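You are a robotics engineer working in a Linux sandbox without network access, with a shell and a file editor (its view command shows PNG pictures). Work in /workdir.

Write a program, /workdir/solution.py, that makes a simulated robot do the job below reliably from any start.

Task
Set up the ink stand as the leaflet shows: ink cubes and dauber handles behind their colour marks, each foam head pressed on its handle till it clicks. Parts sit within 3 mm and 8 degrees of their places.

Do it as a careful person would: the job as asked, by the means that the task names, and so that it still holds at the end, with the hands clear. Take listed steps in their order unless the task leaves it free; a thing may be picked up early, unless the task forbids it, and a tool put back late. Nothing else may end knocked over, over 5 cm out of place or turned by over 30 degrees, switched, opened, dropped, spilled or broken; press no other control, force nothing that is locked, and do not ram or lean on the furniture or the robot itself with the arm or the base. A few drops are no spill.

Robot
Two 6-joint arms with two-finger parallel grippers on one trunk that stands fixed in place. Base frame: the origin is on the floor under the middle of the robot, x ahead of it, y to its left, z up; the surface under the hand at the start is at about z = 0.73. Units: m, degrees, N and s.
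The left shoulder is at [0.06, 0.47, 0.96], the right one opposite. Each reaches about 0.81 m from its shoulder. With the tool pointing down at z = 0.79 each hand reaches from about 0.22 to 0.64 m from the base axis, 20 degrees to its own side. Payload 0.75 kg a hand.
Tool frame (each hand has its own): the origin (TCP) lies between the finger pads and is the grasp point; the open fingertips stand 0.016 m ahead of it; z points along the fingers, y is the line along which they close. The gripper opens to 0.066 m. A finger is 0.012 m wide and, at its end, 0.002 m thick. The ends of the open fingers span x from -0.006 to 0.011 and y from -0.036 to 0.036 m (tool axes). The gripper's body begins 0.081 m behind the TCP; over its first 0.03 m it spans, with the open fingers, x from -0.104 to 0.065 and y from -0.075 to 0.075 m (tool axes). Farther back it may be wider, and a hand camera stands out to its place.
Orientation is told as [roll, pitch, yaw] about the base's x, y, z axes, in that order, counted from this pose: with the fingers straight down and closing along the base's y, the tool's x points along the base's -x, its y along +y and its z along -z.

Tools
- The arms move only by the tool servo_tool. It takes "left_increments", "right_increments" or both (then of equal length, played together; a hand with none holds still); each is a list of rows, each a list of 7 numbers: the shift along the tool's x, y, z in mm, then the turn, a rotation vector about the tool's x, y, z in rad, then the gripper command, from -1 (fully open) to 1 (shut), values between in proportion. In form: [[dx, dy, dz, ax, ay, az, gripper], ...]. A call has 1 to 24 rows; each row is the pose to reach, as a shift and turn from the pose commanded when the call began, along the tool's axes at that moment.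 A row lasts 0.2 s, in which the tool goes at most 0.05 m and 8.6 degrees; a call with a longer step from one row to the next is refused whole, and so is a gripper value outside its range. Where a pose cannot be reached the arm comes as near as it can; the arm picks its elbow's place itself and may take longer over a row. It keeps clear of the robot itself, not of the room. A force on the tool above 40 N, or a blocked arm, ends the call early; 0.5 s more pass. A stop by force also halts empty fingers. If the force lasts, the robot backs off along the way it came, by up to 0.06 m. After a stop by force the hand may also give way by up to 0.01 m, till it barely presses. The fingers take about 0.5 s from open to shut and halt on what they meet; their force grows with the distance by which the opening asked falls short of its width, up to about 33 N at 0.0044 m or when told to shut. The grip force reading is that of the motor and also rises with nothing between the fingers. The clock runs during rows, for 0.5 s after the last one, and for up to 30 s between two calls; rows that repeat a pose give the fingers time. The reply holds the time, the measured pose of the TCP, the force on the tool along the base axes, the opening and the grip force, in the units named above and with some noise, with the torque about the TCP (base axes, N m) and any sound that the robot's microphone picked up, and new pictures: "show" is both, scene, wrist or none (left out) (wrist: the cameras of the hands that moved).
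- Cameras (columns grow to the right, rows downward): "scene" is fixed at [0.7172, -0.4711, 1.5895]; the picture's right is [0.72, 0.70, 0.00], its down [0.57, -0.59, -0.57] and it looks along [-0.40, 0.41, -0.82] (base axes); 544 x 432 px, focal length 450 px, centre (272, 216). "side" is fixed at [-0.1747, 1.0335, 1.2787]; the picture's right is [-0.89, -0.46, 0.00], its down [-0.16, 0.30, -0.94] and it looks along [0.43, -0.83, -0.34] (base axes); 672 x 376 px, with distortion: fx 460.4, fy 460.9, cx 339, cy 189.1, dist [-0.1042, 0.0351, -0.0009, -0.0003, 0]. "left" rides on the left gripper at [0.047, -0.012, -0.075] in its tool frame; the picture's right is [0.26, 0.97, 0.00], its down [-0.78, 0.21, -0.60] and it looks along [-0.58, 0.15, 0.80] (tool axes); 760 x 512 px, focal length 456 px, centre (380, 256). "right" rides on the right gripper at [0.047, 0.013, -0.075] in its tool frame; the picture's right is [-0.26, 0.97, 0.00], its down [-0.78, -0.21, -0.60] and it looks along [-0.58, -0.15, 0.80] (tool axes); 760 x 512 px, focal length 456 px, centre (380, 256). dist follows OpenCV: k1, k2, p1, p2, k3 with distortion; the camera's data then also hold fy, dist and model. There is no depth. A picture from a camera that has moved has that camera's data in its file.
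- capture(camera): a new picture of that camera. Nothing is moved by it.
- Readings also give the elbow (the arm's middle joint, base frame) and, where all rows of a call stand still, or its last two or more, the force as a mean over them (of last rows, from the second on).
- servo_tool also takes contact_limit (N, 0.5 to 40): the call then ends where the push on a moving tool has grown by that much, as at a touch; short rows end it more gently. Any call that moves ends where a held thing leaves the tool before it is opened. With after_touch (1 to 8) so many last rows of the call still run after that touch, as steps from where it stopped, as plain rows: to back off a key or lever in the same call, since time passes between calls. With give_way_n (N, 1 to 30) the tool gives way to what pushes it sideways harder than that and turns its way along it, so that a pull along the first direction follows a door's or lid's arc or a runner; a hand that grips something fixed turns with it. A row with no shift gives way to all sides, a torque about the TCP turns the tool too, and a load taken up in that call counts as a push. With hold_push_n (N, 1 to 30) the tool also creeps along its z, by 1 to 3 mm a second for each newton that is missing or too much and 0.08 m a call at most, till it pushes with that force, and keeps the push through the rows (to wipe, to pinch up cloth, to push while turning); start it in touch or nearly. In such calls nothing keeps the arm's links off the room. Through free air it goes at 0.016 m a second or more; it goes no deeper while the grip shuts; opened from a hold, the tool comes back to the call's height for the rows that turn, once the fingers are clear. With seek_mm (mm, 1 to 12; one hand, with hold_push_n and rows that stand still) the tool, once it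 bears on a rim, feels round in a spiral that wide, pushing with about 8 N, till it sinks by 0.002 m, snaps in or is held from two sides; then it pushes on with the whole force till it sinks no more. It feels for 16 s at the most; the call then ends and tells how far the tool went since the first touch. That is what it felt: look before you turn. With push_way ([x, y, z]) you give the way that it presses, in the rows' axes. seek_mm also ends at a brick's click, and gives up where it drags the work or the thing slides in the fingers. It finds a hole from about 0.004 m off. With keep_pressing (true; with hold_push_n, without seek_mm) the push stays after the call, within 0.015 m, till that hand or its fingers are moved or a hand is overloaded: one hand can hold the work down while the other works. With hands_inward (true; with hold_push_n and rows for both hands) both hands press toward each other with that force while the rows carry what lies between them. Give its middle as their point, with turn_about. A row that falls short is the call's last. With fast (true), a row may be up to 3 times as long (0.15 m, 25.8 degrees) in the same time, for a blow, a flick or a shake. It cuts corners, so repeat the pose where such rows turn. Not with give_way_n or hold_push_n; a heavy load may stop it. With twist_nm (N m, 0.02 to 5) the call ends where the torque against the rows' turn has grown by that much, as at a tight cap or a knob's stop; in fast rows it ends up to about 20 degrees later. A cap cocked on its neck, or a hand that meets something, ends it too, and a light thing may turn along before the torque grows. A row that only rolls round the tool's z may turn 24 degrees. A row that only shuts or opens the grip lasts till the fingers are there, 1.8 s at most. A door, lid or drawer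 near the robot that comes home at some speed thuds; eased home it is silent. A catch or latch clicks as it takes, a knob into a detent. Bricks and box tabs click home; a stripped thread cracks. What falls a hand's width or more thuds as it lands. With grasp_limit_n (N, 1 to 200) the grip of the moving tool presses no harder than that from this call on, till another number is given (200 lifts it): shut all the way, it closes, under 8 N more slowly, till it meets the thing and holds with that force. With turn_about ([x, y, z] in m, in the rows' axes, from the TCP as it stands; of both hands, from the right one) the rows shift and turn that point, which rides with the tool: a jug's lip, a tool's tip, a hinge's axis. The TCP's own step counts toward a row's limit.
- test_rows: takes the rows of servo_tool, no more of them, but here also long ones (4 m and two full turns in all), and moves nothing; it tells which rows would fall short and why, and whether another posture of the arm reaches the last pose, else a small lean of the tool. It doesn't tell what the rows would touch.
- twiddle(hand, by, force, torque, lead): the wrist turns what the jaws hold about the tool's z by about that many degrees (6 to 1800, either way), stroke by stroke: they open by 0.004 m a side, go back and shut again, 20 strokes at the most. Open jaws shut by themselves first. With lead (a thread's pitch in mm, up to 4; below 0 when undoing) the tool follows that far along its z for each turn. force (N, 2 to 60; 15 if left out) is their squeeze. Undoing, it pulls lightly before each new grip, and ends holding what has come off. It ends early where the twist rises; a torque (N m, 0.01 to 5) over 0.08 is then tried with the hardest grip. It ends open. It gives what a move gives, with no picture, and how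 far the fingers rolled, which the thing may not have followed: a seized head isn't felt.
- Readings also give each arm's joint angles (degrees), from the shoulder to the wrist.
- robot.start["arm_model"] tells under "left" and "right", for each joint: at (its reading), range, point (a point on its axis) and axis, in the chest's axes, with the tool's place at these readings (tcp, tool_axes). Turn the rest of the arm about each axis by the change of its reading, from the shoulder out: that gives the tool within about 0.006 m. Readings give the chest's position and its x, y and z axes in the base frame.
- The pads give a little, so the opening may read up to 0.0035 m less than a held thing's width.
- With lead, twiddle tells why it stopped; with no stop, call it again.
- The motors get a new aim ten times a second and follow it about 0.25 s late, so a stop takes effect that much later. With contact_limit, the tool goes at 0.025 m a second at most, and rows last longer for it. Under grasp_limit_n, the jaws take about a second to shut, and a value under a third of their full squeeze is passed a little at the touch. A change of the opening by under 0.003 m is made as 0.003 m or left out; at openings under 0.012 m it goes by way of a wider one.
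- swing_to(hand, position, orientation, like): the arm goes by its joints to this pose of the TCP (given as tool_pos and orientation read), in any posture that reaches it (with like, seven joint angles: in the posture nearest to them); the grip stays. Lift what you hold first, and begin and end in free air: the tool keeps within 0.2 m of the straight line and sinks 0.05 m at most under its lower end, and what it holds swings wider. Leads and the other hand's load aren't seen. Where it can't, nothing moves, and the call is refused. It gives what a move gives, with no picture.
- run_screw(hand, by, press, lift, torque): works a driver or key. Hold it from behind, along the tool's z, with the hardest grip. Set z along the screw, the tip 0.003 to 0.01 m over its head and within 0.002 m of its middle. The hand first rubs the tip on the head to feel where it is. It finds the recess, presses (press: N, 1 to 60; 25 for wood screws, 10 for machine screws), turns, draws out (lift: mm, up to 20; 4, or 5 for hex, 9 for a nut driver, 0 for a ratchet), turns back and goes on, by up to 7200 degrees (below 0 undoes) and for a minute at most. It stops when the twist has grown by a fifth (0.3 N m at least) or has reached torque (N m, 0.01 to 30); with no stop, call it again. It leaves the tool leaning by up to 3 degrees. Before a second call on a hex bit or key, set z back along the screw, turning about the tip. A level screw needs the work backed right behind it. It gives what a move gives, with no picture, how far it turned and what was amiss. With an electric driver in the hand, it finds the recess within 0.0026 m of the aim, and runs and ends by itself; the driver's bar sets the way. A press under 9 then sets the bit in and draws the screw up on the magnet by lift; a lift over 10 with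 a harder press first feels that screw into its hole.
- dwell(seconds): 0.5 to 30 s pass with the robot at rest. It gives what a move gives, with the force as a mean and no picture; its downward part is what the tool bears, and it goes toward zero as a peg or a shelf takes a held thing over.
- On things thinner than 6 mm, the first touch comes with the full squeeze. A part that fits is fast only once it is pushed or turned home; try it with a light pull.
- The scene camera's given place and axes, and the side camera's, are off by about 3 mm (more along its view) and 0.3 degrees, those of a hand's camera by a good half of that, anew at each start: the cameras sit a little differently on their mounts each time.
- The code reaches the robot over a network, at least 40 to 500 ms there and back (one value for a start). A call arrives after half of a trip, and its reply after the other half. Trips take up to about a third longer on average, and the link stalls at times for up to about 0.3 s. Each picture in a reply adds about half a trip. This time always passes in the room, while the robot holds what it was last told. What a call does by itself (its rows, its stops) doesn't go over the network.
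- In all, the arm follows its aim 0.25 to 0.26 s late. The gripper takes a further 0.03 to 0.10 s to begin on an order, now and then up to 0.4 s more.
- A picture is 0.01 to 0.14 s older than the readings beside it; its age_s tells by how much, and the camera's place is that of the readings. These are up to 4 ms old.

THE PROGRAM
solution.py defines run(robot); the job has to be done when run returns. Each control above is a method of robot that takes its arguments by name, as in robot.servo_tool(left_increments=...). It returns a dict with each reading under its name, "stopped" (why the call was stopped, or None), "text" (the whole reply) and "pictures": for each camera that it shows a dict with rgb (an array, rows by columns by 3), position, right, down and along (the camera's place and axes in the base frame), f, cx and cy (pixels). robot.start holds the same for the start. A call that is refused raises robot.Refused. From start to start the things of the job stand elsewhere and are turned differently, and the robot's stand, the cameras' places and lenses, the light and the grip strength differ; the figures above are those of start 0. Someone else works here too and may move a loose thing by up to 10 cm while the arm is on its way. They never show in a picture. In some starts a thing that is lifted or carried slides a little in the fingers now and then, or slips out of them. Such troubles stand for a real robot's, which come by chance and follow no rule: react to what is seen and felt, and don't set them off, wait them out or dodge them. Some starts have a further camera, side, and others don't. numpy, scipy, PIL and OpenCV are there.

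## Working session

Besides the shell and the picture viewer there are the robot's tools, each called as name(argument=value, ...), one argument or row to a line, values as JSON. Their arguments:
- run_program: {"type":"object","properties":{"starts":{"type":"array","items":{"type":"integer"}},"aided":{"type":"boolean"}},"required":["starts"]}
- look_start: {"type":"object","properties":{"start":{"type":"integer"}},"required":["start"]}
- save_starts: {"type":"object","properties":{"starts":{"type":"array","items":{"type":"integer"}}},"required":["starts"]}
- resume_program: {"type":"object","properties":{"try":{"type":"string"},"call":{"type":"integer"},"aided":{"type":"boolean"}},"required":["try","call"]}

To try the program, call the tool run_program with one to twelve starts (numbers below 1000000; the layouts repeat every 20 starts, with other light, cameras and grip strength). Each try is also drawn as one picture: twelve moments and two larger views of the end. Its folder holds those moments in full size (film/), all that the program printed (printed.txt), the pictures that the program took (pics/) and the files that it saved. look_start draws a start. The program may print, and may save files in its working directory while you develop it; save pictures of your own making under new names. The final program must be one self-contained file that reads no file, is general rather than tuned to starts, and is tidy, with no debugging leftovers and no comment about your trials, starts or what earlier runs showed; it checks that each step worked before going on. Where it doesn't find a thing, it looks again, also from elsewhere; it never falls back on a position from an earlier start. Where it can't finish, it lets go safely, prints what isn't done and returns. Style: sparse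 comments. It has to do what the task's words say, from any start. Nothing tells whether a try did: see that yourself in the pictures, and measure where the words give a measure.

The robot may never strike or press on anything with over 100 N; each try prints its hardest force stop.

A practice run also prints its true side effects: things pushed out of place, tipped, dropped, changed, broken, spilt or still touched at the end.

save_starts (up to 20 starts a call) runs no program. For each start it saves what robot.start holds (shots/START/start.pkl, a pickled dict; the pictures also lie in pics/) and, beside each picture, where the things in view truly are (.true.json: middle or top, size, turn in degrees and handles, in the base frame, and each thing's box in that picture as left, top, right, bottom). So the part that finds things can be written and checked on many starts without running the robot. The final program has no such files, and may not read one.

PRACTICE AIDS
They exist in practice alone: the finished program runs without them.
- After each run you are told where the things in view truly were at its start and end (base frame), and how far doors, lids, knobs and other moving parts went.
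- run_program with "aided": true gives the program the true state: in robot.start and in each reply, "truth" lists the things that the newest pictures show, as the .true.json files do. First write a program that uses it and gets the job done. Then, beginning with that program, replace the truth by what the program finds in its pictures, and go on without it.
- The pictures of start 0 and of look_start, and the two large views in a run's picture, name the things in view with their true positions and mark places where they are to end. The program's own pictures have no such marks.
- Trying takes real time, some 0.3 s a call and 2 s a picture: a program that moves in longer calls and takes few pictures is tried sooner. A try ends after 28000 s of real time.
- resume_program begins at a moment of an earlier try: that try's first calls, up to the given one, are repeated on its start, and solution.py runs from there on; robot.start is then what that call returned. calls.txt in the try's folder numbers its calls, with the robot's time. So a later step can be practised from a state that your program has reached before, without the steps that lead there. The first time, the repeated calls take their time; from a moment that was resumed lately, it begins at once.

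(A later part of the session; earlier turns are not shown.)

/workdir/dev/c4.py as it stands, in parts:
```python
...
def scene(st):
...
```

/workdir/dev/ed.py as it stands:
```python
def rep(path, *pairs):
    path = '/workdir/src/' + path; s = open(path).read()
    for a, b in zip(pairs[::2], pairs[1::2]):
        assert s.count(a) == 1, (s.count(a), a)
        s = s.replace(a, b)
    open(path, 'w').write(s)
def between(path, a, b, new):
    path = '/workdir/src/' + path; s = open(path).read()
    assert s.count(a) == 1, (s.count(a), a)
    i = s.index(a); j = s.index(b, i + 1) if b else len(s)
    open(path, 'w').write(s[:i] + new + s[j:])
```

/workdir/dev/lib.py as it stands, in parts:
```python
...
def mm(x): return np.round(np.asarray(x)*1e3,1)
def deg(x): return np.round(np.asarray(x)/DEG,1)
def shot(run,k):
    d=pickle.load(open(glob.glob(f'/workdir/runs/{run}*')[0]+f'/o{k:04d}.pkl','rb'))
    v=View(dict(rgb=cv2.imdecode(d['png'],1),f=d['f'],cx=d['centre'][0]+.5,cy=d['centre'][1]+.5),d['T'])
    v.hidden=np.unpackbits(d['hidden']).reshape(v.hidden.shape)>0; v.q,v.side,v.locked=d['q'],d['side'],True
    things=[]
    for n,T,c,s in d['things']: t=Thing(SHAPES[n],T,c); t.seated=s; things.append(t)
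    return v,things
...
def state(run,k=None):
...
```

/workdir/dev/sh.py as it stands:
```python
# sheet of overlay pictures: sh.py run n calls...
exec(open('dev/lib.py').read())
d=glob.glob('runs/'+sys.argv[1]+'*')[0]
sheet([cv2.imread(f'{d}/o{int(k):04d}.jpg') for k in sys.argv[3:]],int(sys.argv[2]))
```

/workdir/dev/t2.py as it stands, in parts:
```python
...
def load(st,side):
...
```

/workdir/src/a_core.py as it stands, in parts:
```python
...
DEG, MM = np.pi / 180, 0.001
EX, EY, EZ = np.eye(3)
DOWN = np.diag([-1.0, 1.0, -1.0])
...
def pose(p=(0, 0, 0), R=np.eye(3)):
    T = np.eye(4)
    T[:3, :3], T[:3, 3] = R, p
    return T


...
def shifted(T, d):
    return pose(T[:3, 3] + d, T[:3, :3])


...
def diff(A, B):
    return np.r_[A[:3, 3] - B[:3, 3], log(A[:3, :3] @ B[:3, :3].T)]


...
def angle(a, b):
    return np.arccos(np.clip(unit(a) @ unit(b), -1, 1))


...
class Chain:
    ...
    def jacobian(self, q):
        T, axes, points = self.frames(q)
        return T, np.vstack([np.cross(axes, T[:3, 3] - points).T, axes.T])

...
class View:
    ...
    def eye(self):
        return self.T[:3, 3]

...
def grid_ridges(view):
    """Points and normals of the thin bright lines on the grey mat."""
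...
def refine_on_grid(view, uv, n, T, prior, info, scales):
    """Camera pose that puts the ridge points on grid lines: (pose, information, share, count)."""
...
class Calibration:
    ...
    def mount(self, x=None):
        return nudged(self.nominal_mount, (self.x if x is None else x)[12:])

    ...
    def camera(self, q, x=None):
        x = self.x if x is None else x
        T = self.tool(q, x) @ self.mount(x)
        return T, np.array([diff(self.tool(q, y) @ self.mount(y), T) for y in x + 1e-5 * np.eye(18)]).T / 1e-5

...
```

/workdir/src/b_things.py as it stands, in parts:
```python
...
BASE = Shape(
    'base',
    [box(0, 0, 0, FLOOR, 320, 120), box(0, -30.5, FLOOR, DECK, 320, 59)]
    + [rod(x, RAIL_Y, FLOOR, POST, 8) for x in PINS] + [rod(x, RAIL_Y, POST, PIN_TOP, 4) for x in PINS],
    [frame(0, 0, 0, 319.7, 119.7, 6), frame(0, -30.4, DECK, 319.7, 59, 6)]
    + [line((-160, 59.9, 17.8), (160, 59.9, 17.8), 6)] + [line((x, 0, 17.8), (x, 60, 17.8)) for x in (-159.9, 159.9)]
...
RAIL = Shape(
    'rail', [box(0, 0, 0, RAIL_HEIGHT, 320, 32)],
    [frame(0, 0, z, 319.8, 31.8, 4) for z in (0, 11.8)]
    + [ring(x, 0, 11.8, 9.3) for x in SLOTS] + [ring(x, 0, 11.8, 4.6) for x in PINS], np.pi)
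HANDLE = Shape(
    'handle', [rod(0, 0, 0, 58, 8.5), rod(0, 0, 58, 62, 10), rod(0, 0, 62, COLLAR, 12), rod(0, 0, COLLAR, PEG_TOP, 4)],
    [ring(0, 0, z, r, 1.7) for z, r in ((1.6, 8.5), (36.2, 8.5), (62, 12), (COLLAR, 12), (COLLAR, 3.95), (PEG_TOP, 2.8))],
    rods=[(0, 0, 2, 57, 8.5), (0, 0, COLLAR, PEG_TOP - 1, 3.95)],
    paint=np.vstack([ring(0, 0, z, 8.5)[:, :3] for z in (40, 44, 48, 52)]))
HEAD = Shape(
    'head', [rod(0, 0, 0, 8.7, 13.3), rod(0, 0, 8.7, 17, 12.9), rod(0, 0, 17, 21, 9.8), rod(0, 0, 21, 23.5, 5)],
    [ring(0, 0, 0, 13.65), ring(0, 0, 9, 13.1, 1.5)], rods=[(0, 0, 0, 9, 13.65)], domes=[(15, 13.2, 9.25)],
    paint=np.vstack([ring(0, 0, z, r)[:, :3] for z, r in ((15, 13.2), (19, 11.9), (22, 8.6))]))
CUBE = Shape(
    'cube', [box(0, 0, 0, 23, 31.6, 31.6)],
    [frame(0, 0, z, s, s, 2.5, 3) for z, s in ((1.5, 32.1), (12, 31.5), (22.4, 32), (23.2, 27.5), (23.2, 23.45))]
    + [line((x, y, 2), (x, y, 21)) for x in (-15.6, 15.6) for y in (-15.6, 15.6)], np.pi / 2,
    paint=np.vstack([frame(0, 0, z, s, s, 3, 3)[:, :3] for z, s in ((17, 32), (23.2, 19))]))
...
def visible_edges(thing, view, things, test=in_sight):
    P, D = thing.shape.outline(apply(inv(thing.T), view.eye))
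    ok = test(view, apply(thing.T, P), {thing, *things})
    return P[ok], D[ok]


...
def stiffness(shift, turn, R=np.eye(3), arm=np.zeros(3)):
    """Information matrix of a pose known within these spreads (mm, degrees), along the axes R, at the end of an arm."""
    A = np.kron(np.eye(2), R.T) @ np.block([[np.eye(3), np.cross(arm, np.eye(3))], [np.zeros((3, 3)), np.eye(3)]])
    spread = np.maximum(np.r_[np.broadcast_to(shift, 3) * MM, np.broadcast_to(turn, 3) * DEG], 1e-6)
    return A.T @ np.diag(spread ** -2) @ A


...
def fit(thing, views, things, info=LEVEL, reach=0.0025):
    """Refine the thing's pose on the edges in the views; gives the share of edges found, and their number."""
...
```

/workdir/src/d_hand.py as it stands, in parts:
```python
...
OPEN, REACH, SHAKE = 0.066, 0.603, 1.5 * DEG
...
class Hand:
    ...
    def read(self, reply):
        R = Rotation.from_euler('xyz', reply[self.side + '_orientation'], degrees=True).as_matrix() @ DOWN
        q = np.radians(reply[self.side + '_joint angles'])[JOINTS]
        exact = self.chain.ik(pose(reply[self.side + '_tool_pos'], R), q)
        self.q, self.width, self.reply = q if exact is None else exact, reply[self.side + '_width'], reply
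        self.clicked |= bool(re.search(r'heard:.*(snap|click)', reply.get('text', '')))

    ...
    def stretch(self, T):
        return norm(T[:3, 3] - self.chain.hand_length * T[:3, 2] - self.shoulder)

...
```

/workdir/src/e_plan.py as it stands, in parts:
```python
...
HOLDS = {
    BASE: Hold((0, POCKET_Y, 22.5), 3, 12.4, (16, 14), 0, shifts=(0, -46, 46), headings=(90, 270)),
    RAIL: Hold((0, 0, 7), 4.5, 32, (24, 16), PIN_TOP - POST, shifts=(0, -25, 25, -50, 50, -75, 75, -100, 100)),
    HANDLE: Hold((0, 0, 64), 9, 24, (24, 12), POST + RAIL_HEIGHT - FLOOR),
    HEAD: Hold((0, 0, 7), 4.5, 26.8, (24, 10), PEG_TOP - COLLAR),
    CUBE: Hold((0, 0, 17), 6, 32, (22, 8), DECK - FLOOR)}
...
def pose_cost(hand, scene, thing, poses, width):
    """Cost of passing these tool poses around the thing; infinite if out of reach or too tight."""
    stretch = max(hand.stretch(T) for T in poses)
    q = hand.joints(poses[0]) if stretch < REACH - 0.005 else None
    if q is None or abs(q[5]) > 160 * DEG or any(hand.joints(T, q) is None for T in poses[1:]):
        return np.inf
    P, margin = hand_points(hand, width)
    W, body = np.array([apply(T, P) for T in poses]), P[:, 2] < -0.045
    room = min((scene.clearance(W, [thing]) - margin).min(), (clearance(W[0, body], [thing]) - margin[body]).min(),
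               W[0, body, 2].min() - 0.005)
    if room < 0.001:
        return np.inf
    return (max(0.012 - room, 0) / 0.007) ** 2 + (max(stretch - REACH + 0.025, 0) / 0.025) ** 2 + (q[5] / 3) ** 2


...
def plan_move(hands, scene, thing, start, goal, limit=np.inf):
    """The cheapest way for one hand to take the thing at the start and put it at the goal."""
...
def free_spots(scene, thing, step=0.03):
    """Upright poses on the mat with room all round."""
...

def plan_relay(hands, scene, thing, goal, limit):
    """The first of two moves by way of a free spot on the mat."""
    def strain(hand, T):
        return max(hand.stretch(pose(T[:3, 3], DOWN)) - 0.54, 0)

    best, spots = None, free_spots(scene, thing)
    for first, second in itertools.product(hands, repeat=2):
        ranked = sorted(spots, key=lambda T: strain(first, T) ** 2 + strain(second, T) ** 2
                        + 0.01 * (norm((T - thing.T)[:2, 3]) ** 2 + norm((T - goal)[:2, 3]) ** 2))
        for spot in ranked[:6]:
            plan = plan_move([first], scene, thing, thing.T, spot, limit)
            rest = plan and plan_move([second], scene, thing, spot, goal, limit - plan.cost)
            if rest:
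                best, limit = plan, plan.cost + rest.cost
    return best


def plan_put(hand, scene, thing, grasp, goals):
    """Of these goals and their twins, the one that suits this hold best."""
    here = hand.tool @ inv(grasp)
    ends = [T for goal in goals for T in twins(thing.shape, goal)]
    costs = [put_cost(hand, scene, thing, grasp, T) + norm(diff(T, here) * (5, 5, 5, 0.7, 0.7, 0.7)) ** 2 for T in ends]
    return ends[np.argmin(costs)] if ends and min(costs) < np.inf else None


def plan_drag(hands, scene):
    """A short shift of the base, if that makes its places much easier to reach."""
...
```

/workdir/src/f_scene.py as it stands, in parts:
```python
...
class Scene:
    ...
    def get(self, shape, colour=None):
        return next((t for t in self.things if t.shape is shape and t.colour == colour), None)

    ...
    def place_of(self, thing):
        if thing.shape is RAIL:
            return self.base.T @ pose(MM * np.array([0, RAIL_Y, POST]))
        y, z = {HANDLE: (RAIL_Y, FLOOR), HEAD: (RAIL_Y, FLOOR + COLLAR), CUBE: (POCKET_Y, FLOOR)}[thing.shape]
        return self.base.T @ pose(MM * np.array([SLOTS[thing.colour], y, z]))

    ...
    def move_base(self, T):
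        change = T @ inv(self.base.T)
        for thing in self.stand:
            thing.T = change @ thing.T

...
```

View /workdir/v/b.png

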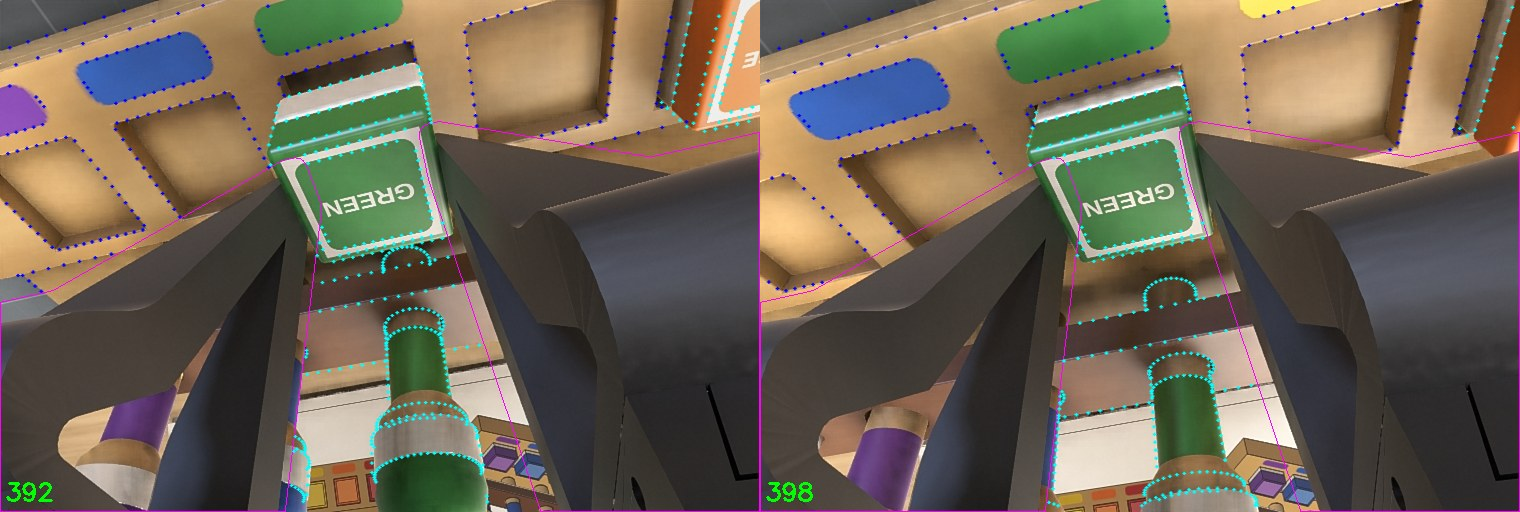

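View /workdir/v/a.png

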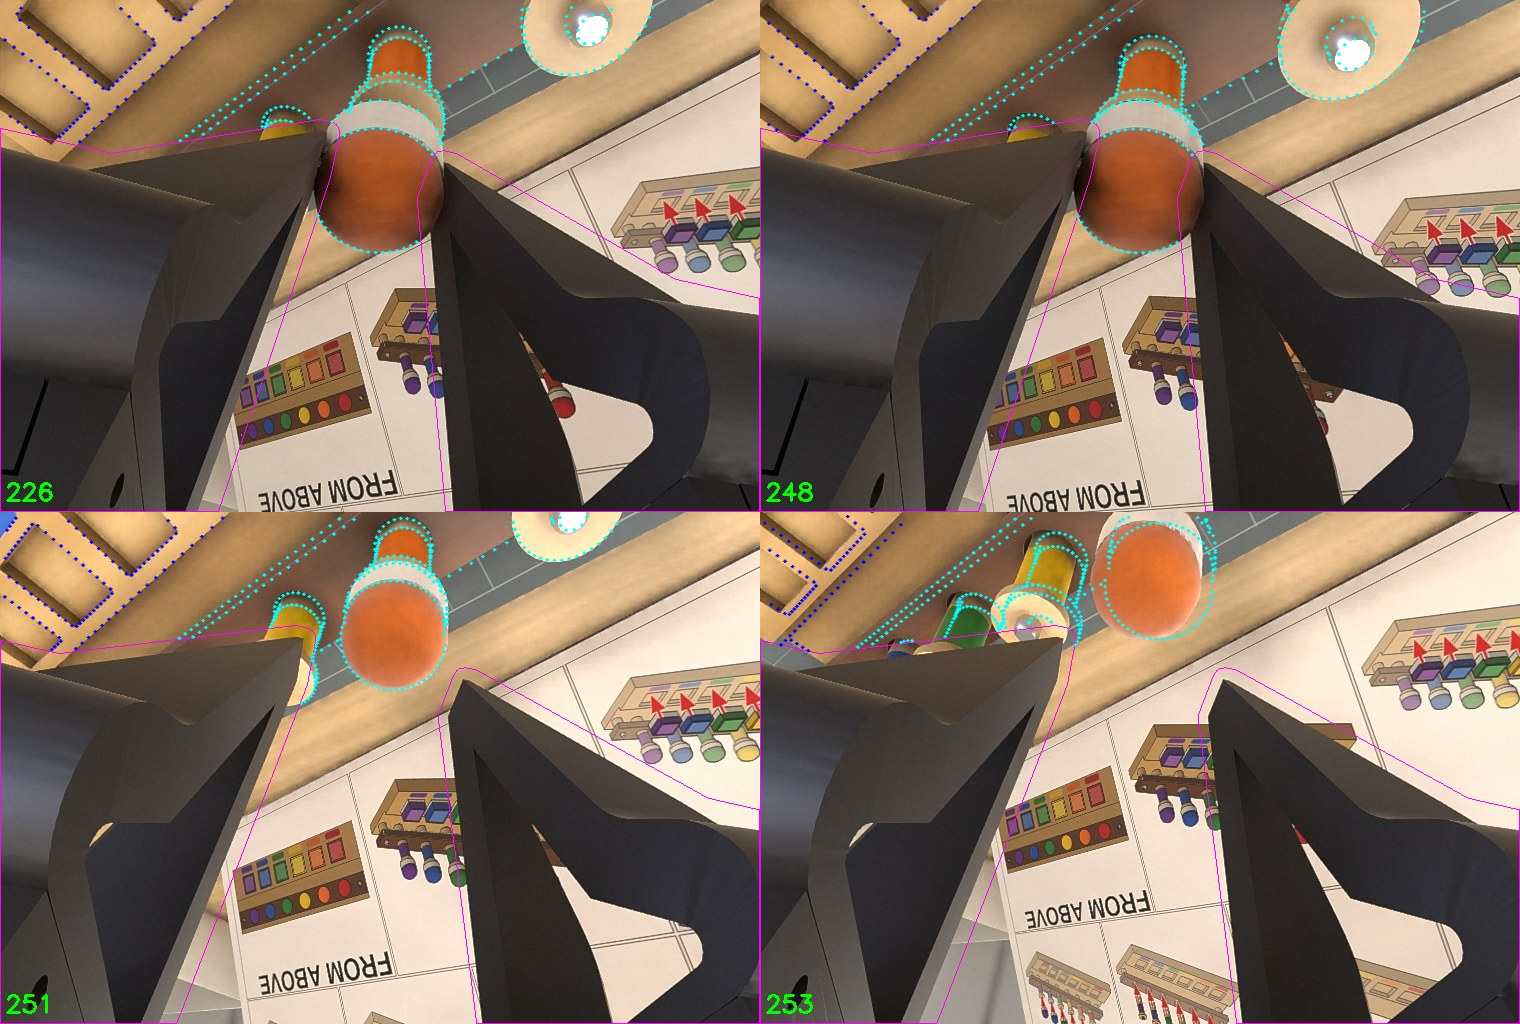

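```bash
cd /workdir && cat > dev/l1.py <<'E'
exec(open('dev/lib.py').read())
import os
np.set_printoptions(precision=1,legacy='1.25')
out=[]
for d in sys.argv[1:]:
    ks=sorted(int(f[-8:-4]) for f in glob.glob(f'runs/{d}/o*.pkl'))
    first=min(int(f.split('state')[-1][:-4]) for f in glob.glob(f'runs/{d}/state*.pkl'))
    for k in ks:
        if k<first+60: continue
        v,things=shot(d,k); job=state(d,k); h=next(h for h in job.hands if h.side==v.side); cal=h.cal
        T,H=cal.camera(v.q); spread=H@cal.P@H.T+cal.PLAY; info=inv(spread)
        uv,n=grid_ridges(v); f=refine_on_grid(v,uv,n,T,T,info,(8,6,4,3,2,1.5,1,0.7,0.5,0.5)) if len(uv) else None
        # reference: base of the last checkpoint
        ref=state(d,10**6).scene.base.T
        base=next(t for t in things if t.shape is BASE); others=[t for t in things if t is not base]
        seen=copy.copy(base); cnt=len(visible_edges(seen,v,others)[0]); Tb=None; ql=0
        if cnt>=70:
            ql,_=fit(seen,[v],others,stiffness(3,0.5,np.eye(3),v.eye-base.T[:3,3]),0.001); Tb=ref@inv(seen.T)@v.T
        m=inv(cal.mount())
        out.append(dict(run=d,k=k,kin=T@m,lock=None if f is None else f[0]@m,share=0 if f is None else f[2],count=0 if f is None else f[3],base=None if Tb is None else Tb@m,ql=ql,cnt=cnt,stretch=h.stretch(T@m),linfo=None if f is None else f[1],F=0))
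pickle.dump(out,open('v/l1_%s.pkl'%sys.argv[1],'wb'))
E
(python dev/l1.py 021_start35 021_start39 021_start32 021_start31 &  python dev/l1.py 021_start33 021_start36 021_start37 021_start38; wait) 2>&1 | tail -5
cat > dev/l2.py <<'E'
exec(open('dev/lib.py').read())
np.set_printoptions(precision=1,legacy='1.25')
R=sum([pickle.load(open(f,'rb')) for f in glob.glob('v/l1_*.pkl')],[])
def pr(name,E):
    if len(E): E=np.abs(np.array(E)); print(name,len(E),'xy',np.percentile(norm(E[:,:2],axis=1),[50,90,99,100])*1e3,'z',np.percentile(E[:,2],[50,90,99,100])*1e3,'ang',np.percentile(norm(E[:,3:],axis=1),[50,90,99])/DEG)
for a,b in ((0,150),(150,300),(300,600),(600,1200),(1200,3000),(3000,1e9)):
    S=[r for r in R if a<=r['count']<b and (r['share']>=0.7 or a==0)]
    print('count',a,b,len(S))
    pr('  lock-kin',[diff(r['lock'],r['kin']) for r in S if r['lock'] is not None])
    pr('  lock-base',[diff(r['lock'],r['base']) for r in S if r['lock'] is not None and r['ql']>0.6])
    pr('  kin-base',[diff(r['kin'],r['base']) for r in S if r['ql']>0.6])
S=[r for r in R if r['count']>=150 and r['share']<0.7]; print('low share',len(S))
pr('  lock-base',[diff(r['lock'],r['base']) for r in S if r['ql']>0.6]); pr('  kin-base',[diff(r['kin'],r['base']) for r in S if r['ql']>0.6])
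for r in R:
    if r['ql']>0.6 and (norm(diff(r['kin'],r['base'])[:3])>0.0035 or r['count']>=150 and r['share']>=0.7 and norm(diff(r['lock'],r['base'])[:3])>0.003):
        print(r['run'],r['k'],r['count'],round(r['share'],2),r['cnt'],round(r['ql'],2),round(r['stretch'],3),'kin',mm(diff(r['kin'],r['base'])[:3]),'lock',None if r['lock'] is None else mm(diff(r['lock'],r['base'])[:3]))
E
python dev/l2.py
```

```text
count 0 150 28
  lock-kin 25 xy [0.6 2.8 4.4 4.4] z [0.3 2.1 2.6 2.6] ang [0.1 0.5 0.5]
  lock-base 23 xy [0.7 3.2 4.9 5.1] z [0.6 2.3 2.9 3. ] ang [0.5 0.8 1.2]
  kin-base 25 xy [0.5 1.1 2.  2.3] z [0.2 0.5 1.  1. ] ang [0.3 0.7 1.1]
count 150 300 46
  lock-kin 46 xy [0.4 1.2 4.6 5. ] z [0.2 0.6 1.6 2.1] ang [0.1 0.2 0.8]
  lock-base 34 xy [0.8 1.7 4.7 5.4] z [0.3 0.5 1.6 2. ] ang [0.3 0.7 1.1]
  kin-base 34 xy [0.5 1.1 1.7 2. ] z [0.2 0.4 0.5 0.5] ang [0.3 0.7 0.9]
count 300 600 113
  lock-kin 113 xy [0.2 0.6 4.7 7.2] z [0.2 0.5 0.9 0.9] ang [0.1 0.1 0.6]
  lock-base 88 xy [0.5 1.2 2.6 2.8] z [0.2 0.5 1.  1.3] ang [0.3 0.6 0.8]
  kin-base 88 xy [0.6 1.2 6.8 9.7] z [0.2 0.7 1.1 1.3] ang [0.2 0.7 0.9]
count 600 1200 105
  lock-kin 105 xy [0.3 0.7 2.7 3.6] z [0.2 0.6 1.7 2.2] ang [0.1 0.2 0.5]
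  lock-base 89 xy [0.5 1.3 1.9 2.5] z [0.4 1.  2.1 2.5] ang [0.3 0.6 0.7]
  kin-base 89 xy [0.5 1.2 2.9 3.2] z [0.2 0.7 2.1 2.3] ang [0.3 0.6 0.7]
count 1200 3000 135
  lock-kin 135 xy [0.3 0.7 1.2 1.3] z [0.2 0.5 0.9 1.1] ang [0.2 0.3 0.4]
  lock-base 82 xy [0.5 1.3 2.4 2.5] z [0.3 1.  1.5 1.6] ang [0.3 0.4 0.7]
  kin-base 82 xy [0.5 1.2 2.4 2.7] z [0.2 0.9 1.3 1.4] ang [0.2 0.5 0.7]
count 3000 1000000000.0 127
  lock-kin 127 xy [0.3 0.6 0.7 0.8] z [0.1 0.3 0.5 0.7] ang [0.1 0.2 0.3]
  lock-base 71 xy [0.7 1.7 3.1 4.6] z [0.6 2.8 3.2 3.2] ang [0.3 0.6 1. ]
  kin-base 71 xy [0.7 1.7 3.2 4.7] z [0.5 2.4 3.2 3.3] ang [0.2 0.6 1. ]
low share 58
  lock-base 55 xy [1.1 3.4 4.7 4.8] z [0.7 2.7 3.9 4.1] ang [0.5 1.1 1.6]
  kin-base 55 xy [0.7 2.3 3.1 3.2] z [0.2 0.4 0.7 0.9] ang [0.4 0.8 1. ]
021_start35 392 168 0.7 200 0.76 0.583 kin [-0.4  0.1  0.1] lock [-5.3 -1.1 -2. ]
021_start39 110 567 0.97 145 0.84 0.595 kin [2.4 2.4 0.7] lock [1.1 0.7 0.1]
021_start39 197 4565 0.94 75 0.63 0.374 kin [ 1.8 -1.3 -3.2] lock [ 1.9 -1.1 -2.8]
021_start39 297 540 0.91 136 0.83 0.598 kin [3.6 5.2 0.8] lock [1.1 1.  0.3]
021_start39 391 568 0.9 80 0.88 0.595 kin [2.  3.1 0.1] lock [0.5 0.7 0.2]
021_start39 394 486 0.78 101 0.85 0.6 kin [3.9 8.9 1.1] lock [1.4 2.1 0.8]
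021_start32 227 566 0.96 192 0.83 0.601 kin [ 4.6 -0.4  0.9] lock [2.2 0.7 0.5]
021_start32 483 4094 1.0 333 0.83 0.532 kin [-0.4  0.  -3. ] lock [-0.5  0.3 -3.2]
021_start32 562 4500 1.0 273 0.82 0.533 kin [-0.3  1.  -3. ] lock [-0.3  0.9 -3.2]
021_start32 610 4430 1.0 276 0.82 0.532 kin [-0.2  0.9 -3.3] lock [-0.3  1.  -3.2]
021_start32 664 4288 0.99 281 0.82 0.533 kin [-0.3  0.9 -2.9] lock [-0.4  0.9 -3.1]
021_start32 690 4302 1.0 285 0.82 0.532 kin [ 0.1  0.9 -2.7] lock [-0.1  0.9 -2.9]
021_start33 225 1116 1.0 124 0.81 0.578 kin [-1.2  2.2  1.8] lock [-1.6  2.   2. ]
021_start33 427 3741 0.99 429 0.82 0.567 kin [-4.5 -1.  -1.1] lock [-4.6 -0.8 -1.4]
021_start37 375 264 0.71 128 0.7 0.565 kin [-0.7 -0.2  0.5] lock [ 2.7  2.  -0.6]
```

```bash
cd /workdir && awk '$1>=380 && $1<=398' runs/021_start39/trace.txt | cut -c1-150; awk '$1>=198 && $1<=214' runs/021_start39/trace.txt | cut -c1-150; python dev/sh.py 021_start39 2 297 391 394 110
```

```text
 380  745   settle [-0.4 -1.  -1.9] [-0.  -0.1 -0.3]
 381  748   settle [ 0.7 -1.1 -0.5] [-0.1 -0.3  0.3]
 382  749   settle [ 0.6 -0.9  0. ] [-0.1 -0.3 -0.1]
 383  751   settle [-0.5 -0.1 -1.7] [0.1 0.  0. ]
 384  753   lower [0. 0.] [ 0.8 -1.   5.8] [ 3. -2.  4.]
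 385  756   lower [0. 0.] [ 1.  -2.8  5.3] [ 18. -15.   8.]
 386  759   lower [-1.3  2.2] [ 0.3 -0.8  5.8] [ 13. -13.  -2.]
 387  762   lower [-0.2  0.2] [1.2 0.9 1.4] [-6.  5.  0.]
 388  765 SOUND ['heard: snap']
 388  765   press 6 [ 1.1  1.4 -1.9] [ 3. -1.  2.] True
 389  767   press 10 [ 0.8  1.1 -2.1] [12. -9. 10.] True
 391  772   base 0.87 [0.1 0.4 0.3] [-0.  0. -0.] True
 391  772 load red head 0.86 47 [-0.1 -0.  -0.3] [-0.1 -1.8  0. ] [ 3.1 -0.3 11.9]
 391  772 in? [ 1.2 -1.1  0.8] [-1.4 -0.9 -0.1] True
 394  777   base 0.78 [0.  0.2 1. ] [-0.1  0.1 -0.2] True
 394  777 seated red head 0.76 87 [ 1.2  0.3 -1. ] [-0.5  0.   0. ] (20, 0.58)
 394  777 checkpoint 394
 394  777   way left hand height 132.1 room 15.2
 396  779 seated orange head 0.73 77 [ 1.  -0.6 -0.9] [ 0.6 -0.3  0. ] (49, 0.68)
 398  782   settle [ 0.3 -0.3  2.5] [-0.2 -0.2 -0. ]
 198  357   settle [-0.9  0.  -0.4] [-0.1  0.2 -0.1]
 199  358   settle [ 0.1  0.5 -0.2] [ 0.1 -0.1  0. ]
 200  359   settle [0.5 0.1 0.7] [ 0.  -0.1  0.1]
 201  361 shut 0.0258 30.0
 201  361   way left hand height 105.7 room 12.5
 203  366   base 0.85 [-0.1 -1.3  0.6] [-0.   0.  -0.1] False
 203  366 load orange head 0.82 47 [-0.7 -0.2  0.1] [-0.1 -1.6  0. ] [ 3.  -0.2 13.3]
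 203  366 taker orange handle 0.74 94 [0.5 0.5 0. ] 0.0
 204  368   settle [ 1.5  1.2 -3.5] [0.1 0.2 0. ]
 205  370   settle [ 0.6 -1.7  9. ] [-0.4 -0.4  0. ]
 206  371   settle [-0.8 -0.  -0.6] [0.1 0.  0.1]
 207  372   settle [-0.  -1.6 -0.4] [-0.2 -0.1 -0.3]
 208  374   settle [-2.4 -1.  -0.9] [-0.  -0.  -0.1]
 209  375   settle [ 0.   0.7 -0.5] [-0.1  0.2  0.3]
 210  378   lower [0. 0.] [ 1.5 -1.   4.6] [1. 0. 4.]
 211  381   lower [0. 0.] [ 1.1 -1.1  6.9] [-17.  16.  -2.]
 212  385   lower [-1.4  1.3] [-1.5 -1.7  4.8] [ 7. -7. -4.]
 213  388   lower [1.5 1.1] [ 1.7 -2.3  4.4] [ 14. -15.   6.]
 214  393   lower [-1.2  2.7] [-2.3 -1.4  4.6] [ 22. -22.   0.]
```

View /workdir/v/a.png

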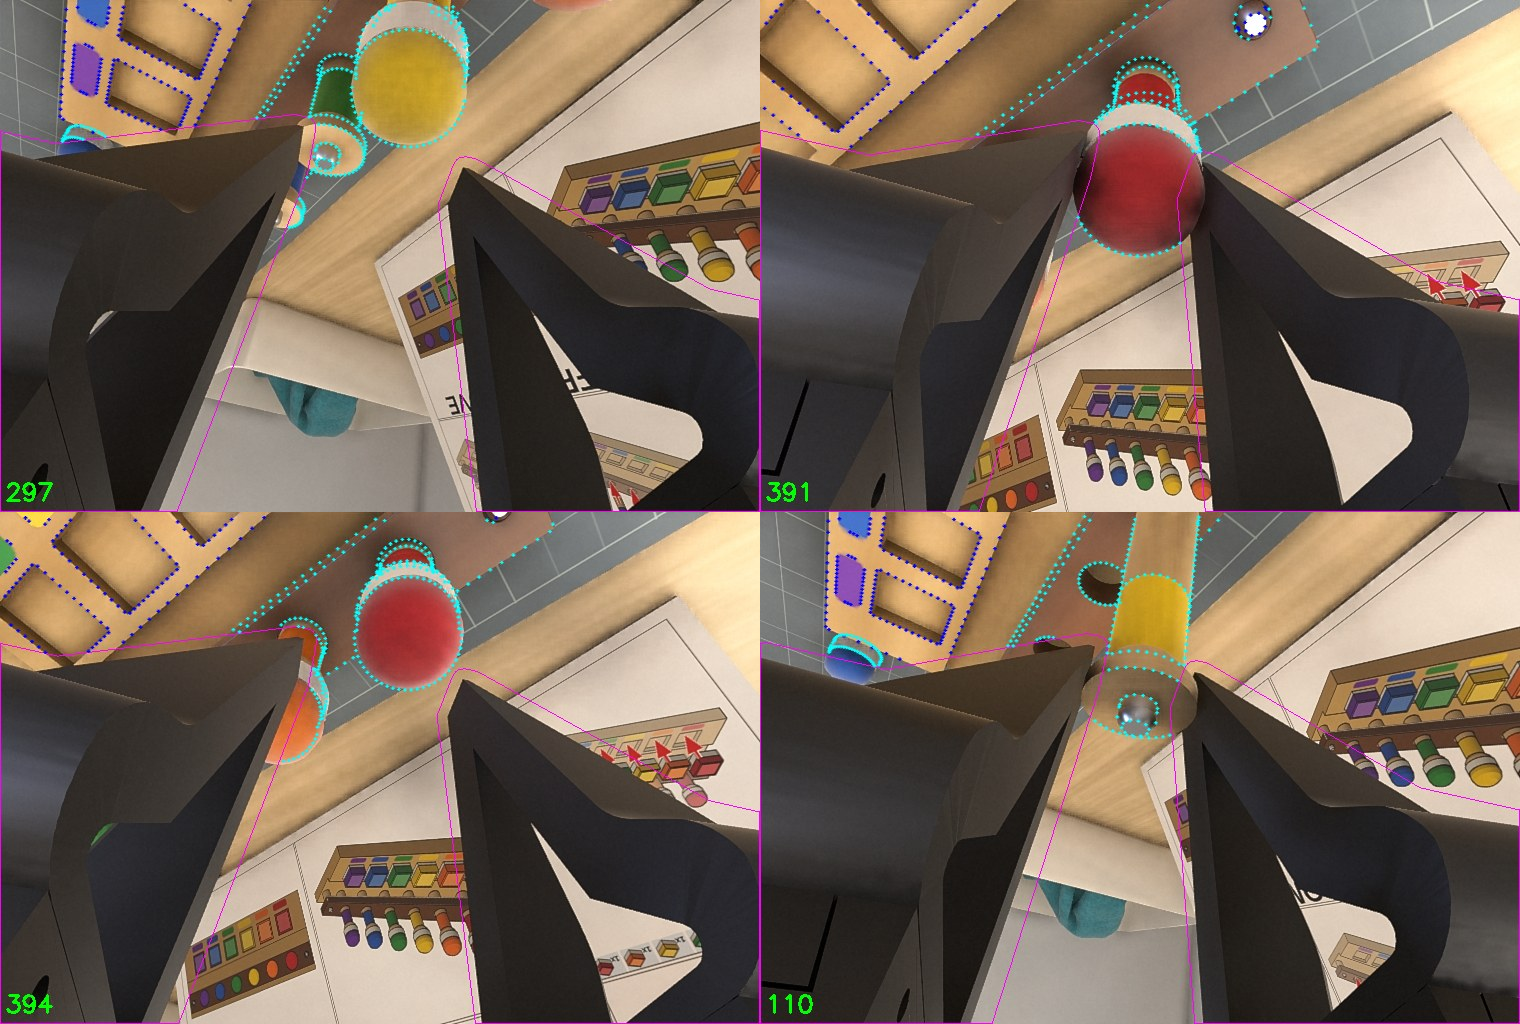

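```bash
cd /workdir && cat > dev/l3.py <<'E'
exec(open('dev/lib.py').read())
np.set_printoptions(precision=1,legacy='1.25')
R=sum([pickle.load(open(f,'rb')) for f in glob.glob('v/l1_*.pkl')],[])
for r in R:
    if r['run']==sys.argv[1] and r['stretch']>float(sys.argv[2]) and r['count']>200:
        v,_=shot(r['run'],r['k']); h=next(h for h in state(r['run'],r['k']).hands if h.side==v.side)
        if v.side!=sys.argv[3]: continue
        d=diff(r['lock'],r['kin']); J=h.chain.jacobian(v.q+h.cal.x[:6])[1]
        print(r['k'],v.side[0],r['count'],round(r['stretch'],3),'q',deg(v.q),'d',mm(d[:3]),deg(d[3:]),'dq',deg(np.linalg.solve(J,d)))
print(deg(h.cal.x[:6]),deg(np.sqrt(np.diag(h.cal.P))[:6]),deg(h.chain.limits.T))
E
python dev/l3.py 021_start39 0.55 left; python dev/l3.py 021_start32 0.57 left
```

```text
88 l 473 0.58 q [ 40.9  52.   45.3   8.5  67.3 -34.9] d [ 0.3  0.8 -0.3] [ 0.1 -0.1  0.1] dq [-0.  -0.1  0.3 -0.1 -0.2  0. ]
98 l 215 0.577 q [ 40.7  55.6  47.3   9.9  62.8 -36.7] d [ 0.5  1.2 -0.2] [ 0.1 -0.1  0.1] dq [-0.1 -0.2  0.4 -0.1 -0.2 -0. ]
101 l 792 0.58 q [ 40.7  53.7  45.4   9.7  66.8 -35.6] d [-0.   0.6  0. ] [ 0.1 -0.   0.1] dq [-0.  -0.1  0.2 -0.1 -0.1  0.1]
110 l 567 0.595 q [ 43.7  59.   33.4   9.9  67.4 -33. ] d [-1.4 -1.7 -0.5] [ 0.   0.  -0.2] dq [ 0.2  0.2 -0.4 -0.   0.2  0.1]
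120 l 650 0.595 q [ 42.9  60.3  33.7  11.   66.5 -34.2] d [-1.  -1.3 -0.3] [-0.  -0.1 -0.1] dq [ 0.2  0.1 -0.  -0.  -0.1 -0. ]
188 l 2882 0.569 q [ 30.5  55.1  51.6   4.7  73.  -64.9] d [0.1 0.5 0.2] [ 0.1 -0.3  0.2] dq [ 0.  -0.3  0.5 -0.2 -0.5  0.2]
194 l 4320 0.558 q [ 28.6  37.2  57.3 -15.9 101.  -50.2] d [ 0.1 -0.7 -0.1] [0. 0. 0.] dq [ 0.1  0.1 -0.2  0.   0.1  0. ]
259 l 4944 0.579 q [ 42.6  44.3  45.6 -12.6 108.8 -37.3] d [0.1 0.3 0. ] [-0.1  0.   0. ] dq [-0.1 -0.1  0.1  0.1 -0.1 -0. ]
270 l 351 0.593 q [ 43.7  58.4  35.6   9.8  65.  -32.6] d [ 0.6  1.5 -0.3] [ 0.1 -0.   0.2] dq [-0.1 -0.3  0.5 -0.1 -0.3  0. ]
297 l 540 0.598 q [ 43.7  60.8  29.4   8.5  70.8 -30.6] d [-2.5 -4.2 -0.5] [-0.   0.  -0.6] dq [ 0.4  0.8 -1.6  0.1  0.7 -0.1]
377 l 446 0.588 q [ 40.8  55.1  39.5  -1.6  80.6 -12.1] d [-0.3  0.7  0.1] [0.1 0.  0.2] dq [-0.  -0.1  0.3 -0.1 -0.   0.1]
391 l 568 0.595 q [ 40.4  60.2  32.9  -1.7  84.9 -12.4] d [-1.5 -2.5  0. ] [-0.2  0.1 -0.4] dq [ 0.2  0.2 -0.4  0.3  0.1 -0.3]
394 l 486 0.6 q [ 40.4  60.3  27.2  -1.6  90.9 -12. ] d [-2.4 -6.8 -0.3] [-0.7  0.4 -1.2] dq [ 0.4  1.4 -2.8  0.8  1.2 -0.7]
416 l 1915 0.564 q [44.6 53.2 54.6 -2.6 75.6 41.4] d [ 0.1  0.7 -0.5] [ 0.1 -0.1  0.1] dq [ 0.  -0.1  0.3 -0.2 -0.2  0.1]
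423 l 1212 0.559 q [45.  53.8 56.7 -3.  71.7 41. ] d [ 0.1  1.1 -0.5] [-0.2 -0.1 -0.1] dq [-0.1 -0.3  0.7  0.1 -0.6 -0.2]
426 l 1749 0.56 q [45.1 52.1 56.2 -3.3 74.2 41.6] d [-0.1  0.5 -0.4] [ 0.1 -0.1  0.1] dq [ 0.  -0.1  0.2 -0.2 -0.2  0.1]
438 l 520 0.578 q [50.3 57.1 46.5 -8.9 74.7 48.3] d [-0.1  0.2 -0. ] [-0.  0.  0.] dq [-0.  -0.1  0.2  0.  -0.1  0. ]
443 l 387 0.576 q [50.4 58.5 47.9 -9.9 71.1 48.9] d [ 1.9  1.1 -0.2] [-0.1  0.1  0.6] dq [-0.3  0.2 -0.3  0.2  0.2  0.3]
446 l 527 0.577 q [50.4 57.  46.7 -9.7 74.3 49. ] d [-0.3  0.2  0.2] [0.1 0.  0. ] dq [ 0.  -0.   0.  -0.   0.1  0. ]
[-0.  -0.2 -0.3  2.7  0.7 -0.3] [0.  0.2 0.1 0.1 0.1 0.2] [[-175. -104.    2. -175. -105. -175.]
 [ 175.   70.  178.  175.  126.  175.]]
93 l 659 0.598 q [ 43.9  62.6  30.1  20.1  57.9 -29.1] d [-1.   0.7 -0.3] [ 0.1 -0.   0.2] dq [ 0.1 -0.7  1.4 -0.1 -0.7  0. ]
189 l 230 0.585 q [44.7 54.6 41.8  6.9 60.1 -4.6] d [ 1.  -0.3  0.1] [-0.  -0.1  0.1] dq [-0.   0.3 -0.5 -0.1  0.2  0.1]
200 l 375 0.585 q [44.7 56.4 41.5  6.4 60.1 -4.7] d [ 1.1 -0.4  0. ] [ 0.  -0.   0.1] dq [-0.   0.4 -0.7 -0.1  0.3  0.1]
203 l 243 0.589 q [44.7 54.6 38.6  6.3 64.8 -4.2] d [ 0.4 -0.1 -0.1] [-0.  -0.   0.1] dq [-0.   0.1 -0.1 -0.  -0.   0. ]
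213 l 401 0.594 q [ 44.1  59.9  34.3  19.5  56.3 -29.5] d [0.5 0.2 0.3] [ 0.1 -0.   0.2] dq [ 0.   0.1 -0.3 -0.2  0.2  0.3]
224 l 225 0.596 q [ 43.9  62.2  32.   19.5  56.9 -29.6] d [-0.   0.3 -0.4] [0.1 0.1 0.1] dq [-0.   0.   0.  -0.   0.   0.1]
227 l 566 0.601 q [ 43.8  62.3  25.8  18.5  62.1 -27.3] d [-2.4  1.1 -0.4] [0.  0.2 0. ] dq [ 0.  -1.5  3.   0.2 -1.3 -0.2]
336 l 2015 0.58 q [53.2 58.5 44.8 -8.6 65.9 58.9] d [ 0.3  0.6 -0.2] [ 0.  -0.1 -0. ] dq [-0.  -0.1  0.3 -0.1 -0.2  0. ]
346 l 1444 0.578 q [53.3 59.5 46.  -9.  63.3 59.4] d [ 0.1  0.7 -0.3] [ 0.1 -0.1 -0.1] dq [-0.  -0.1  0.3 -0.1 -0.2 -0. ]
349 l 2045 0.579 q [53.3 57.2 45.7 -8.7 65.3 59. ] d [ 0.1  0.1 -0.5] [ 0.  -0.1  0.1] dq [ 0.  -0.   0.1 -0.1 -0.1  0.1]
360 l 935 0.597 q [ 58.7  65.9  31.1 -19.   68.6  65.3] d [-0.3  0.7  1. ] [-0.4  0.1  0.5] dq [-0.1 -0.6  1.   0.1 -0.4  0.7]
478 l 722 0.599 q [ 58.6  67.1  29.  -19.2  69.2  65.8] d [0.  1.2 1.1] [-0.5  0.1  0.8] dq [-0.1 -0.7  1.2  0.  -0.5  1.1]
521 l 717 0.597 q [ 58.8  66.3  30.3 -18.9  68.5  66. ] d [-2.3 -0.4  3. ] [-0.4  0.2  0.4] dq [ 0.1 -0.9  1.2  0.2 -0.3  0.7]
553 l 848 0.598 q [ 58.8  67.4  29.1 -19.   69.1  65.5] d [-3.6 -0.4  1.7] [0.  0.5 0.1] dq [ 0.2 -0.5  0.6  0.4  0.2  0.1]
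582 l 607 0.596 q [ 58.7  65.7  31.9 -18.9  67.7  65.9] d [-0.8  0.1  2.2] [-0.4  0.   0.4] dq [ 0.  -0.7  0.9  0.  -0.3  0.6]
591 l 500 0.599 q [ 58.6  67.8  28.7 -18.8  68.   66.5] d [-0.5 -0.3  3.7] [-1.  -0.2  1.2] dq [ 0.  -1.1  1.5 -0.1 -0.8  1.8]
593 l 685 0.599 q [ 58.6  67.   29.  -18.6  67.9  66.6] d [-3.3 -0.8  2.8] [-0.4  0.1  0.3] dq [ 0.3 -1.1  1.7  0.  -0.6  0.9]
628 l 790 0.598 q [ 58.9  66.8  29.8 -18.9  68.5  66. ] d [-2.6 -0.4  2.2] [-0.1  0.3  0.2] dq [ 0.2 -0.4  0.3  0.3  0.3  0.2]
652 l 792 0.597 q [ 58.8  66.1  30.2 -18.5  68.4  65.9] d [-1.9 -0.9  4. ] [-0.6  0.1  0.7] dq [ 0.1 -0.7  0.6  0.2 -0.1  0.9]
682 l 908 0.597 q [ 58.9  66.4  30.7 -19.3  68.9  66.5] d [-2.6 -0.6  1.7] [0.  0.4 0.1] dq [ 0.1 -0.1 -0.2  0.4  0.6 -0.1]
[-0.  -0.  -0.  -4.5  2.2 -0. ] [0.  0.2 0.1 0.  0.  0.2] [[-175. -104.    2. -175. -105. -175.]
 [ 175.   70.  178.  175.  126.  175.]]
```

```bash
cd /workdir && cat > dev/d2.py <<'E'
exec(open('dev/lib.py').read())
np.set_printoptions(legacy='1.25')
def hd(T): return int(np.arctan2(-T[0,1],T[1,1])/DEG)
def txt(p,shape):
    s=max(p.hand.stretch(T) for T in (p.start@p.grasp,shifted(p.start@p.grasp,EZ*0.04),shifted(p.end@p.grasp,EZ*(HOLDS[shape].entry*MM+0.015))))
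    return f"{p.hand.side[0]}{p.cost:.1f}/t{angle(-EZ,p.grasp[:3,2])/DEG:.0f}/{s*1e3:.0f}" if p.cost>2 or s>0.59 else '.'
for run in sys.argv[1:]:
    job=state(run); S=job.scene; H=job.hands; out=[]; t0=time.time(); job.misses=collections.Counter()
    for shape,colour in [(RAIL,None)]+list(itertools.product((HANDLE,HEAD,CUBE),range(6))):
        if shape is RAIL or (shape,colour)==(HANDLE,0):
            d=plan_drag(H,S)
            if d: out.append('drag'+str(mm((d.end-d.start)[:2,3]).astype(int))+txt(d,BASE)); S.move_base(d.end)
        t=S.get(shape,colour)
        if colour==0: out.append('|')
        if t is None: out.append('missing'); continue
        p=plan_step(H,S,t,{}); s=''
        if p and p.end[2,3]<0.001:
            s='['+txt(p,shape)+']'; t.T=p.end; p=plan_step(H,S,t,{})
        out.append(s+('--' if p is None else txt(p,shape))+('AGAIN' if p and p.end[2,3]<0.001 else ''))
        t.T,t.seated=S.place_of(t),True
    print(run[-2:],'%.0fs'%(time.time()-t0),' '.join(out))
E
cat > /tmp/e.py <<'E'
exec(open('/workdir/dev/ed.py').read())
rep('e_plan.py',
"""    return (max(0.012 - room, 0) / 0.007) ** 2 + (max(stretch - REACH + 0.025, 0) / 0.025) ** 2 + (q[5] / 3) ** 2""",
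"""    return (max(0.012 - room, 0) / 0.007) ** 2 + (max(stretch - REACH + 0.025, 0) / 0.011) ** 2 + (q[5] / 3) ** 2""")
between('e_plan.py','def plan_relay(','def plan_put(','''def plan_step(hands, scene, thing, handicaps):
    """The move that takes the thing to its place, or the first of two by way of a free spot on the mat."""
    def strain(hand, T):
        return max(hand.stretch(pose(T[:3, 3], DOWN)) - 0.54, 0)

    best, limit, goal = None, np.inf, scene.place_of(thing)
    for hand in hands:
        extra = handicaps.get(hand, 0)
        if plan := plan_move([hand], scene, thing, thing.T, goal, limit - extra):
            best, limit = plan, plan.cost + extra
    limit -= 2
    spots = free_spots(scene, thing) if limit > 1 else []
    for first, second in itertools.product(hands, repeat=2):
        extra = handicaps.get(second, 0)
        spots.sort(key=lambda T: strain(first, T) ** 2 + strain(second, T) ** 2
                   + 0.01 * (norm((T - thing.T)[:2, 3]) ** 2 + norm((T - goal)[:2, 3]) ** 2))
        for spot in spots[:6]:
            rest = plan_move([second], scene, thing, spot, goal, limit - extra)
            if plan := rest and plan_move([first], scene, thing, thing.T, spot, limit - extra - rest.cost):
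                best, limit = plan, plan.cost + rest.cost + extra
    return best


''')
E
python /tmp/e.py; (python dev/d2.py 019_start21 019_start23 019_start26 019_start27 020_start20 020_start22 020_start24 020_start25 020_start28 020_start29 > v/p1.txt &  python dev/d2.py 020_start30 021_start3{1,2,3,4,5,6,7,8,9} > v/p2.txt; wait); cat v/p1.txt v/p2.txt
```

```text
21 16s drag[-25   0]. r2.6/t15/583 | l5.2/t38/592 [.]r2.9/t30/586 r2.4/t30/581 . . . | l5.0/t38/588 [.]r2.8/t30/582 [.]r2.0/t21/586 . . . | l5.8/t38/585 [.]r3.1/t21/581 [.]r2.3/t15/576 . . .
23 43s . | [.]. . . . . . | [.]. l2.5/t26/575 . . . . | [.]r2.8/t0/504 [.]r2.9/t0/532 [.]r2.8/t0/562 r3.8/t8/574 [.]l2.6/t0/568 [.]l2.6/t0/561
26 5s . | . . . . . . | . . l2.8/t21/587 . . . | . . l3.1/t8/591 . . .
27 11s drag[-25   0]r2.4/t26/581 r7.9/t34/590 drag[-17   0]. | . l2.9/t30/583 l5.4/t34/586 r2.6/t30/584 . . | . l3.1/t30/580 [.]r4.3/t38/583 r3.0/t30/580 . . | . l2.3/t15/582 l6.7/t30/581 r3.0/t21/581 r2.2/t15/564 .
20 4s . | . . . . . . | . . l2.7/t21/586 . . . | . . l2.9/t8/591 . . .
22 4s . | . . . . . . | . . . . . . | . . . . . .
24 12s . | r2.9/t34/578 [.]. . . . . | l3.4/t34/579 [.]. [.]. . . . | l4.9/t30/588 [.]r2.0/t8/584 [.]. . . .
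25 12s drag[-17 -17]. r2.1/t21/581 | . l2.5/t30/578 [.]r2.3/t30/575 . . . | . l3.0/t26/587 [.]r2.5/t26/585 . . . | . l2.3/t15/581 [.]r3.1/t21/580 . . .
28 7s r3.9/t26/585 drag[-42   0]. | . . . . . . | . . l2.6/t26/579 . . . | . . l2.7/t15/582 . . .
29 7s . | . . . . . . | . . l2.7/t26/575 . . . | . . [.]. . . .
30 8s . | . l2.3/t26/586 r2.3/t30/576 . . . | . l2.5/t26/583 [.]. . . . | . l2.9/t15/587 [.]. . . .
31 7s drag[-17  17]. r3.0/t21/584 | . . l3.0/t30/585 . . . | . . l3.9/t30/582 r2.2/t26/576 . . | . . l3.7/t15/590 r2.3/t15/582 . .
32 14s . | . [.]. . . . . | . [.]. [.]. . . . | l2.2/t15/580 [.]. [.]. . . .
33 5s . | . . . . . . | . . . . . . | . . . . . .
34 4s . | . . l2.1/t26/581 . . . | . . l2.7/t26/578 . . . | . . l2.7/t15/580 . . .
35 9s r2.8/t21/581 | . l2.3/t26/585 [.]r2.5/t30/583 . . . | . l2.5/t26/583 [.]r2.7/t30/580 . . . | . l2.3/t15/580 [.]r3.4/t21/583 . . .
36 9s . | . . . . . . | . . . . . . | l2.5/t8/542 . [.]. . . r2.2/t0/480
37 6s . | . . l2.2/t26/583 . . . | . . l2.7/t26/580 . . . | . . l3.8/t21/579 . . .
38 14s l4.0/t15/538 | . . . . . . | . . . . . . | . . . . . .
39 8s . | . . l2.9/t30/583 . . . | . . [.]. . . . | . . l4.4/t21/587 . . .
```

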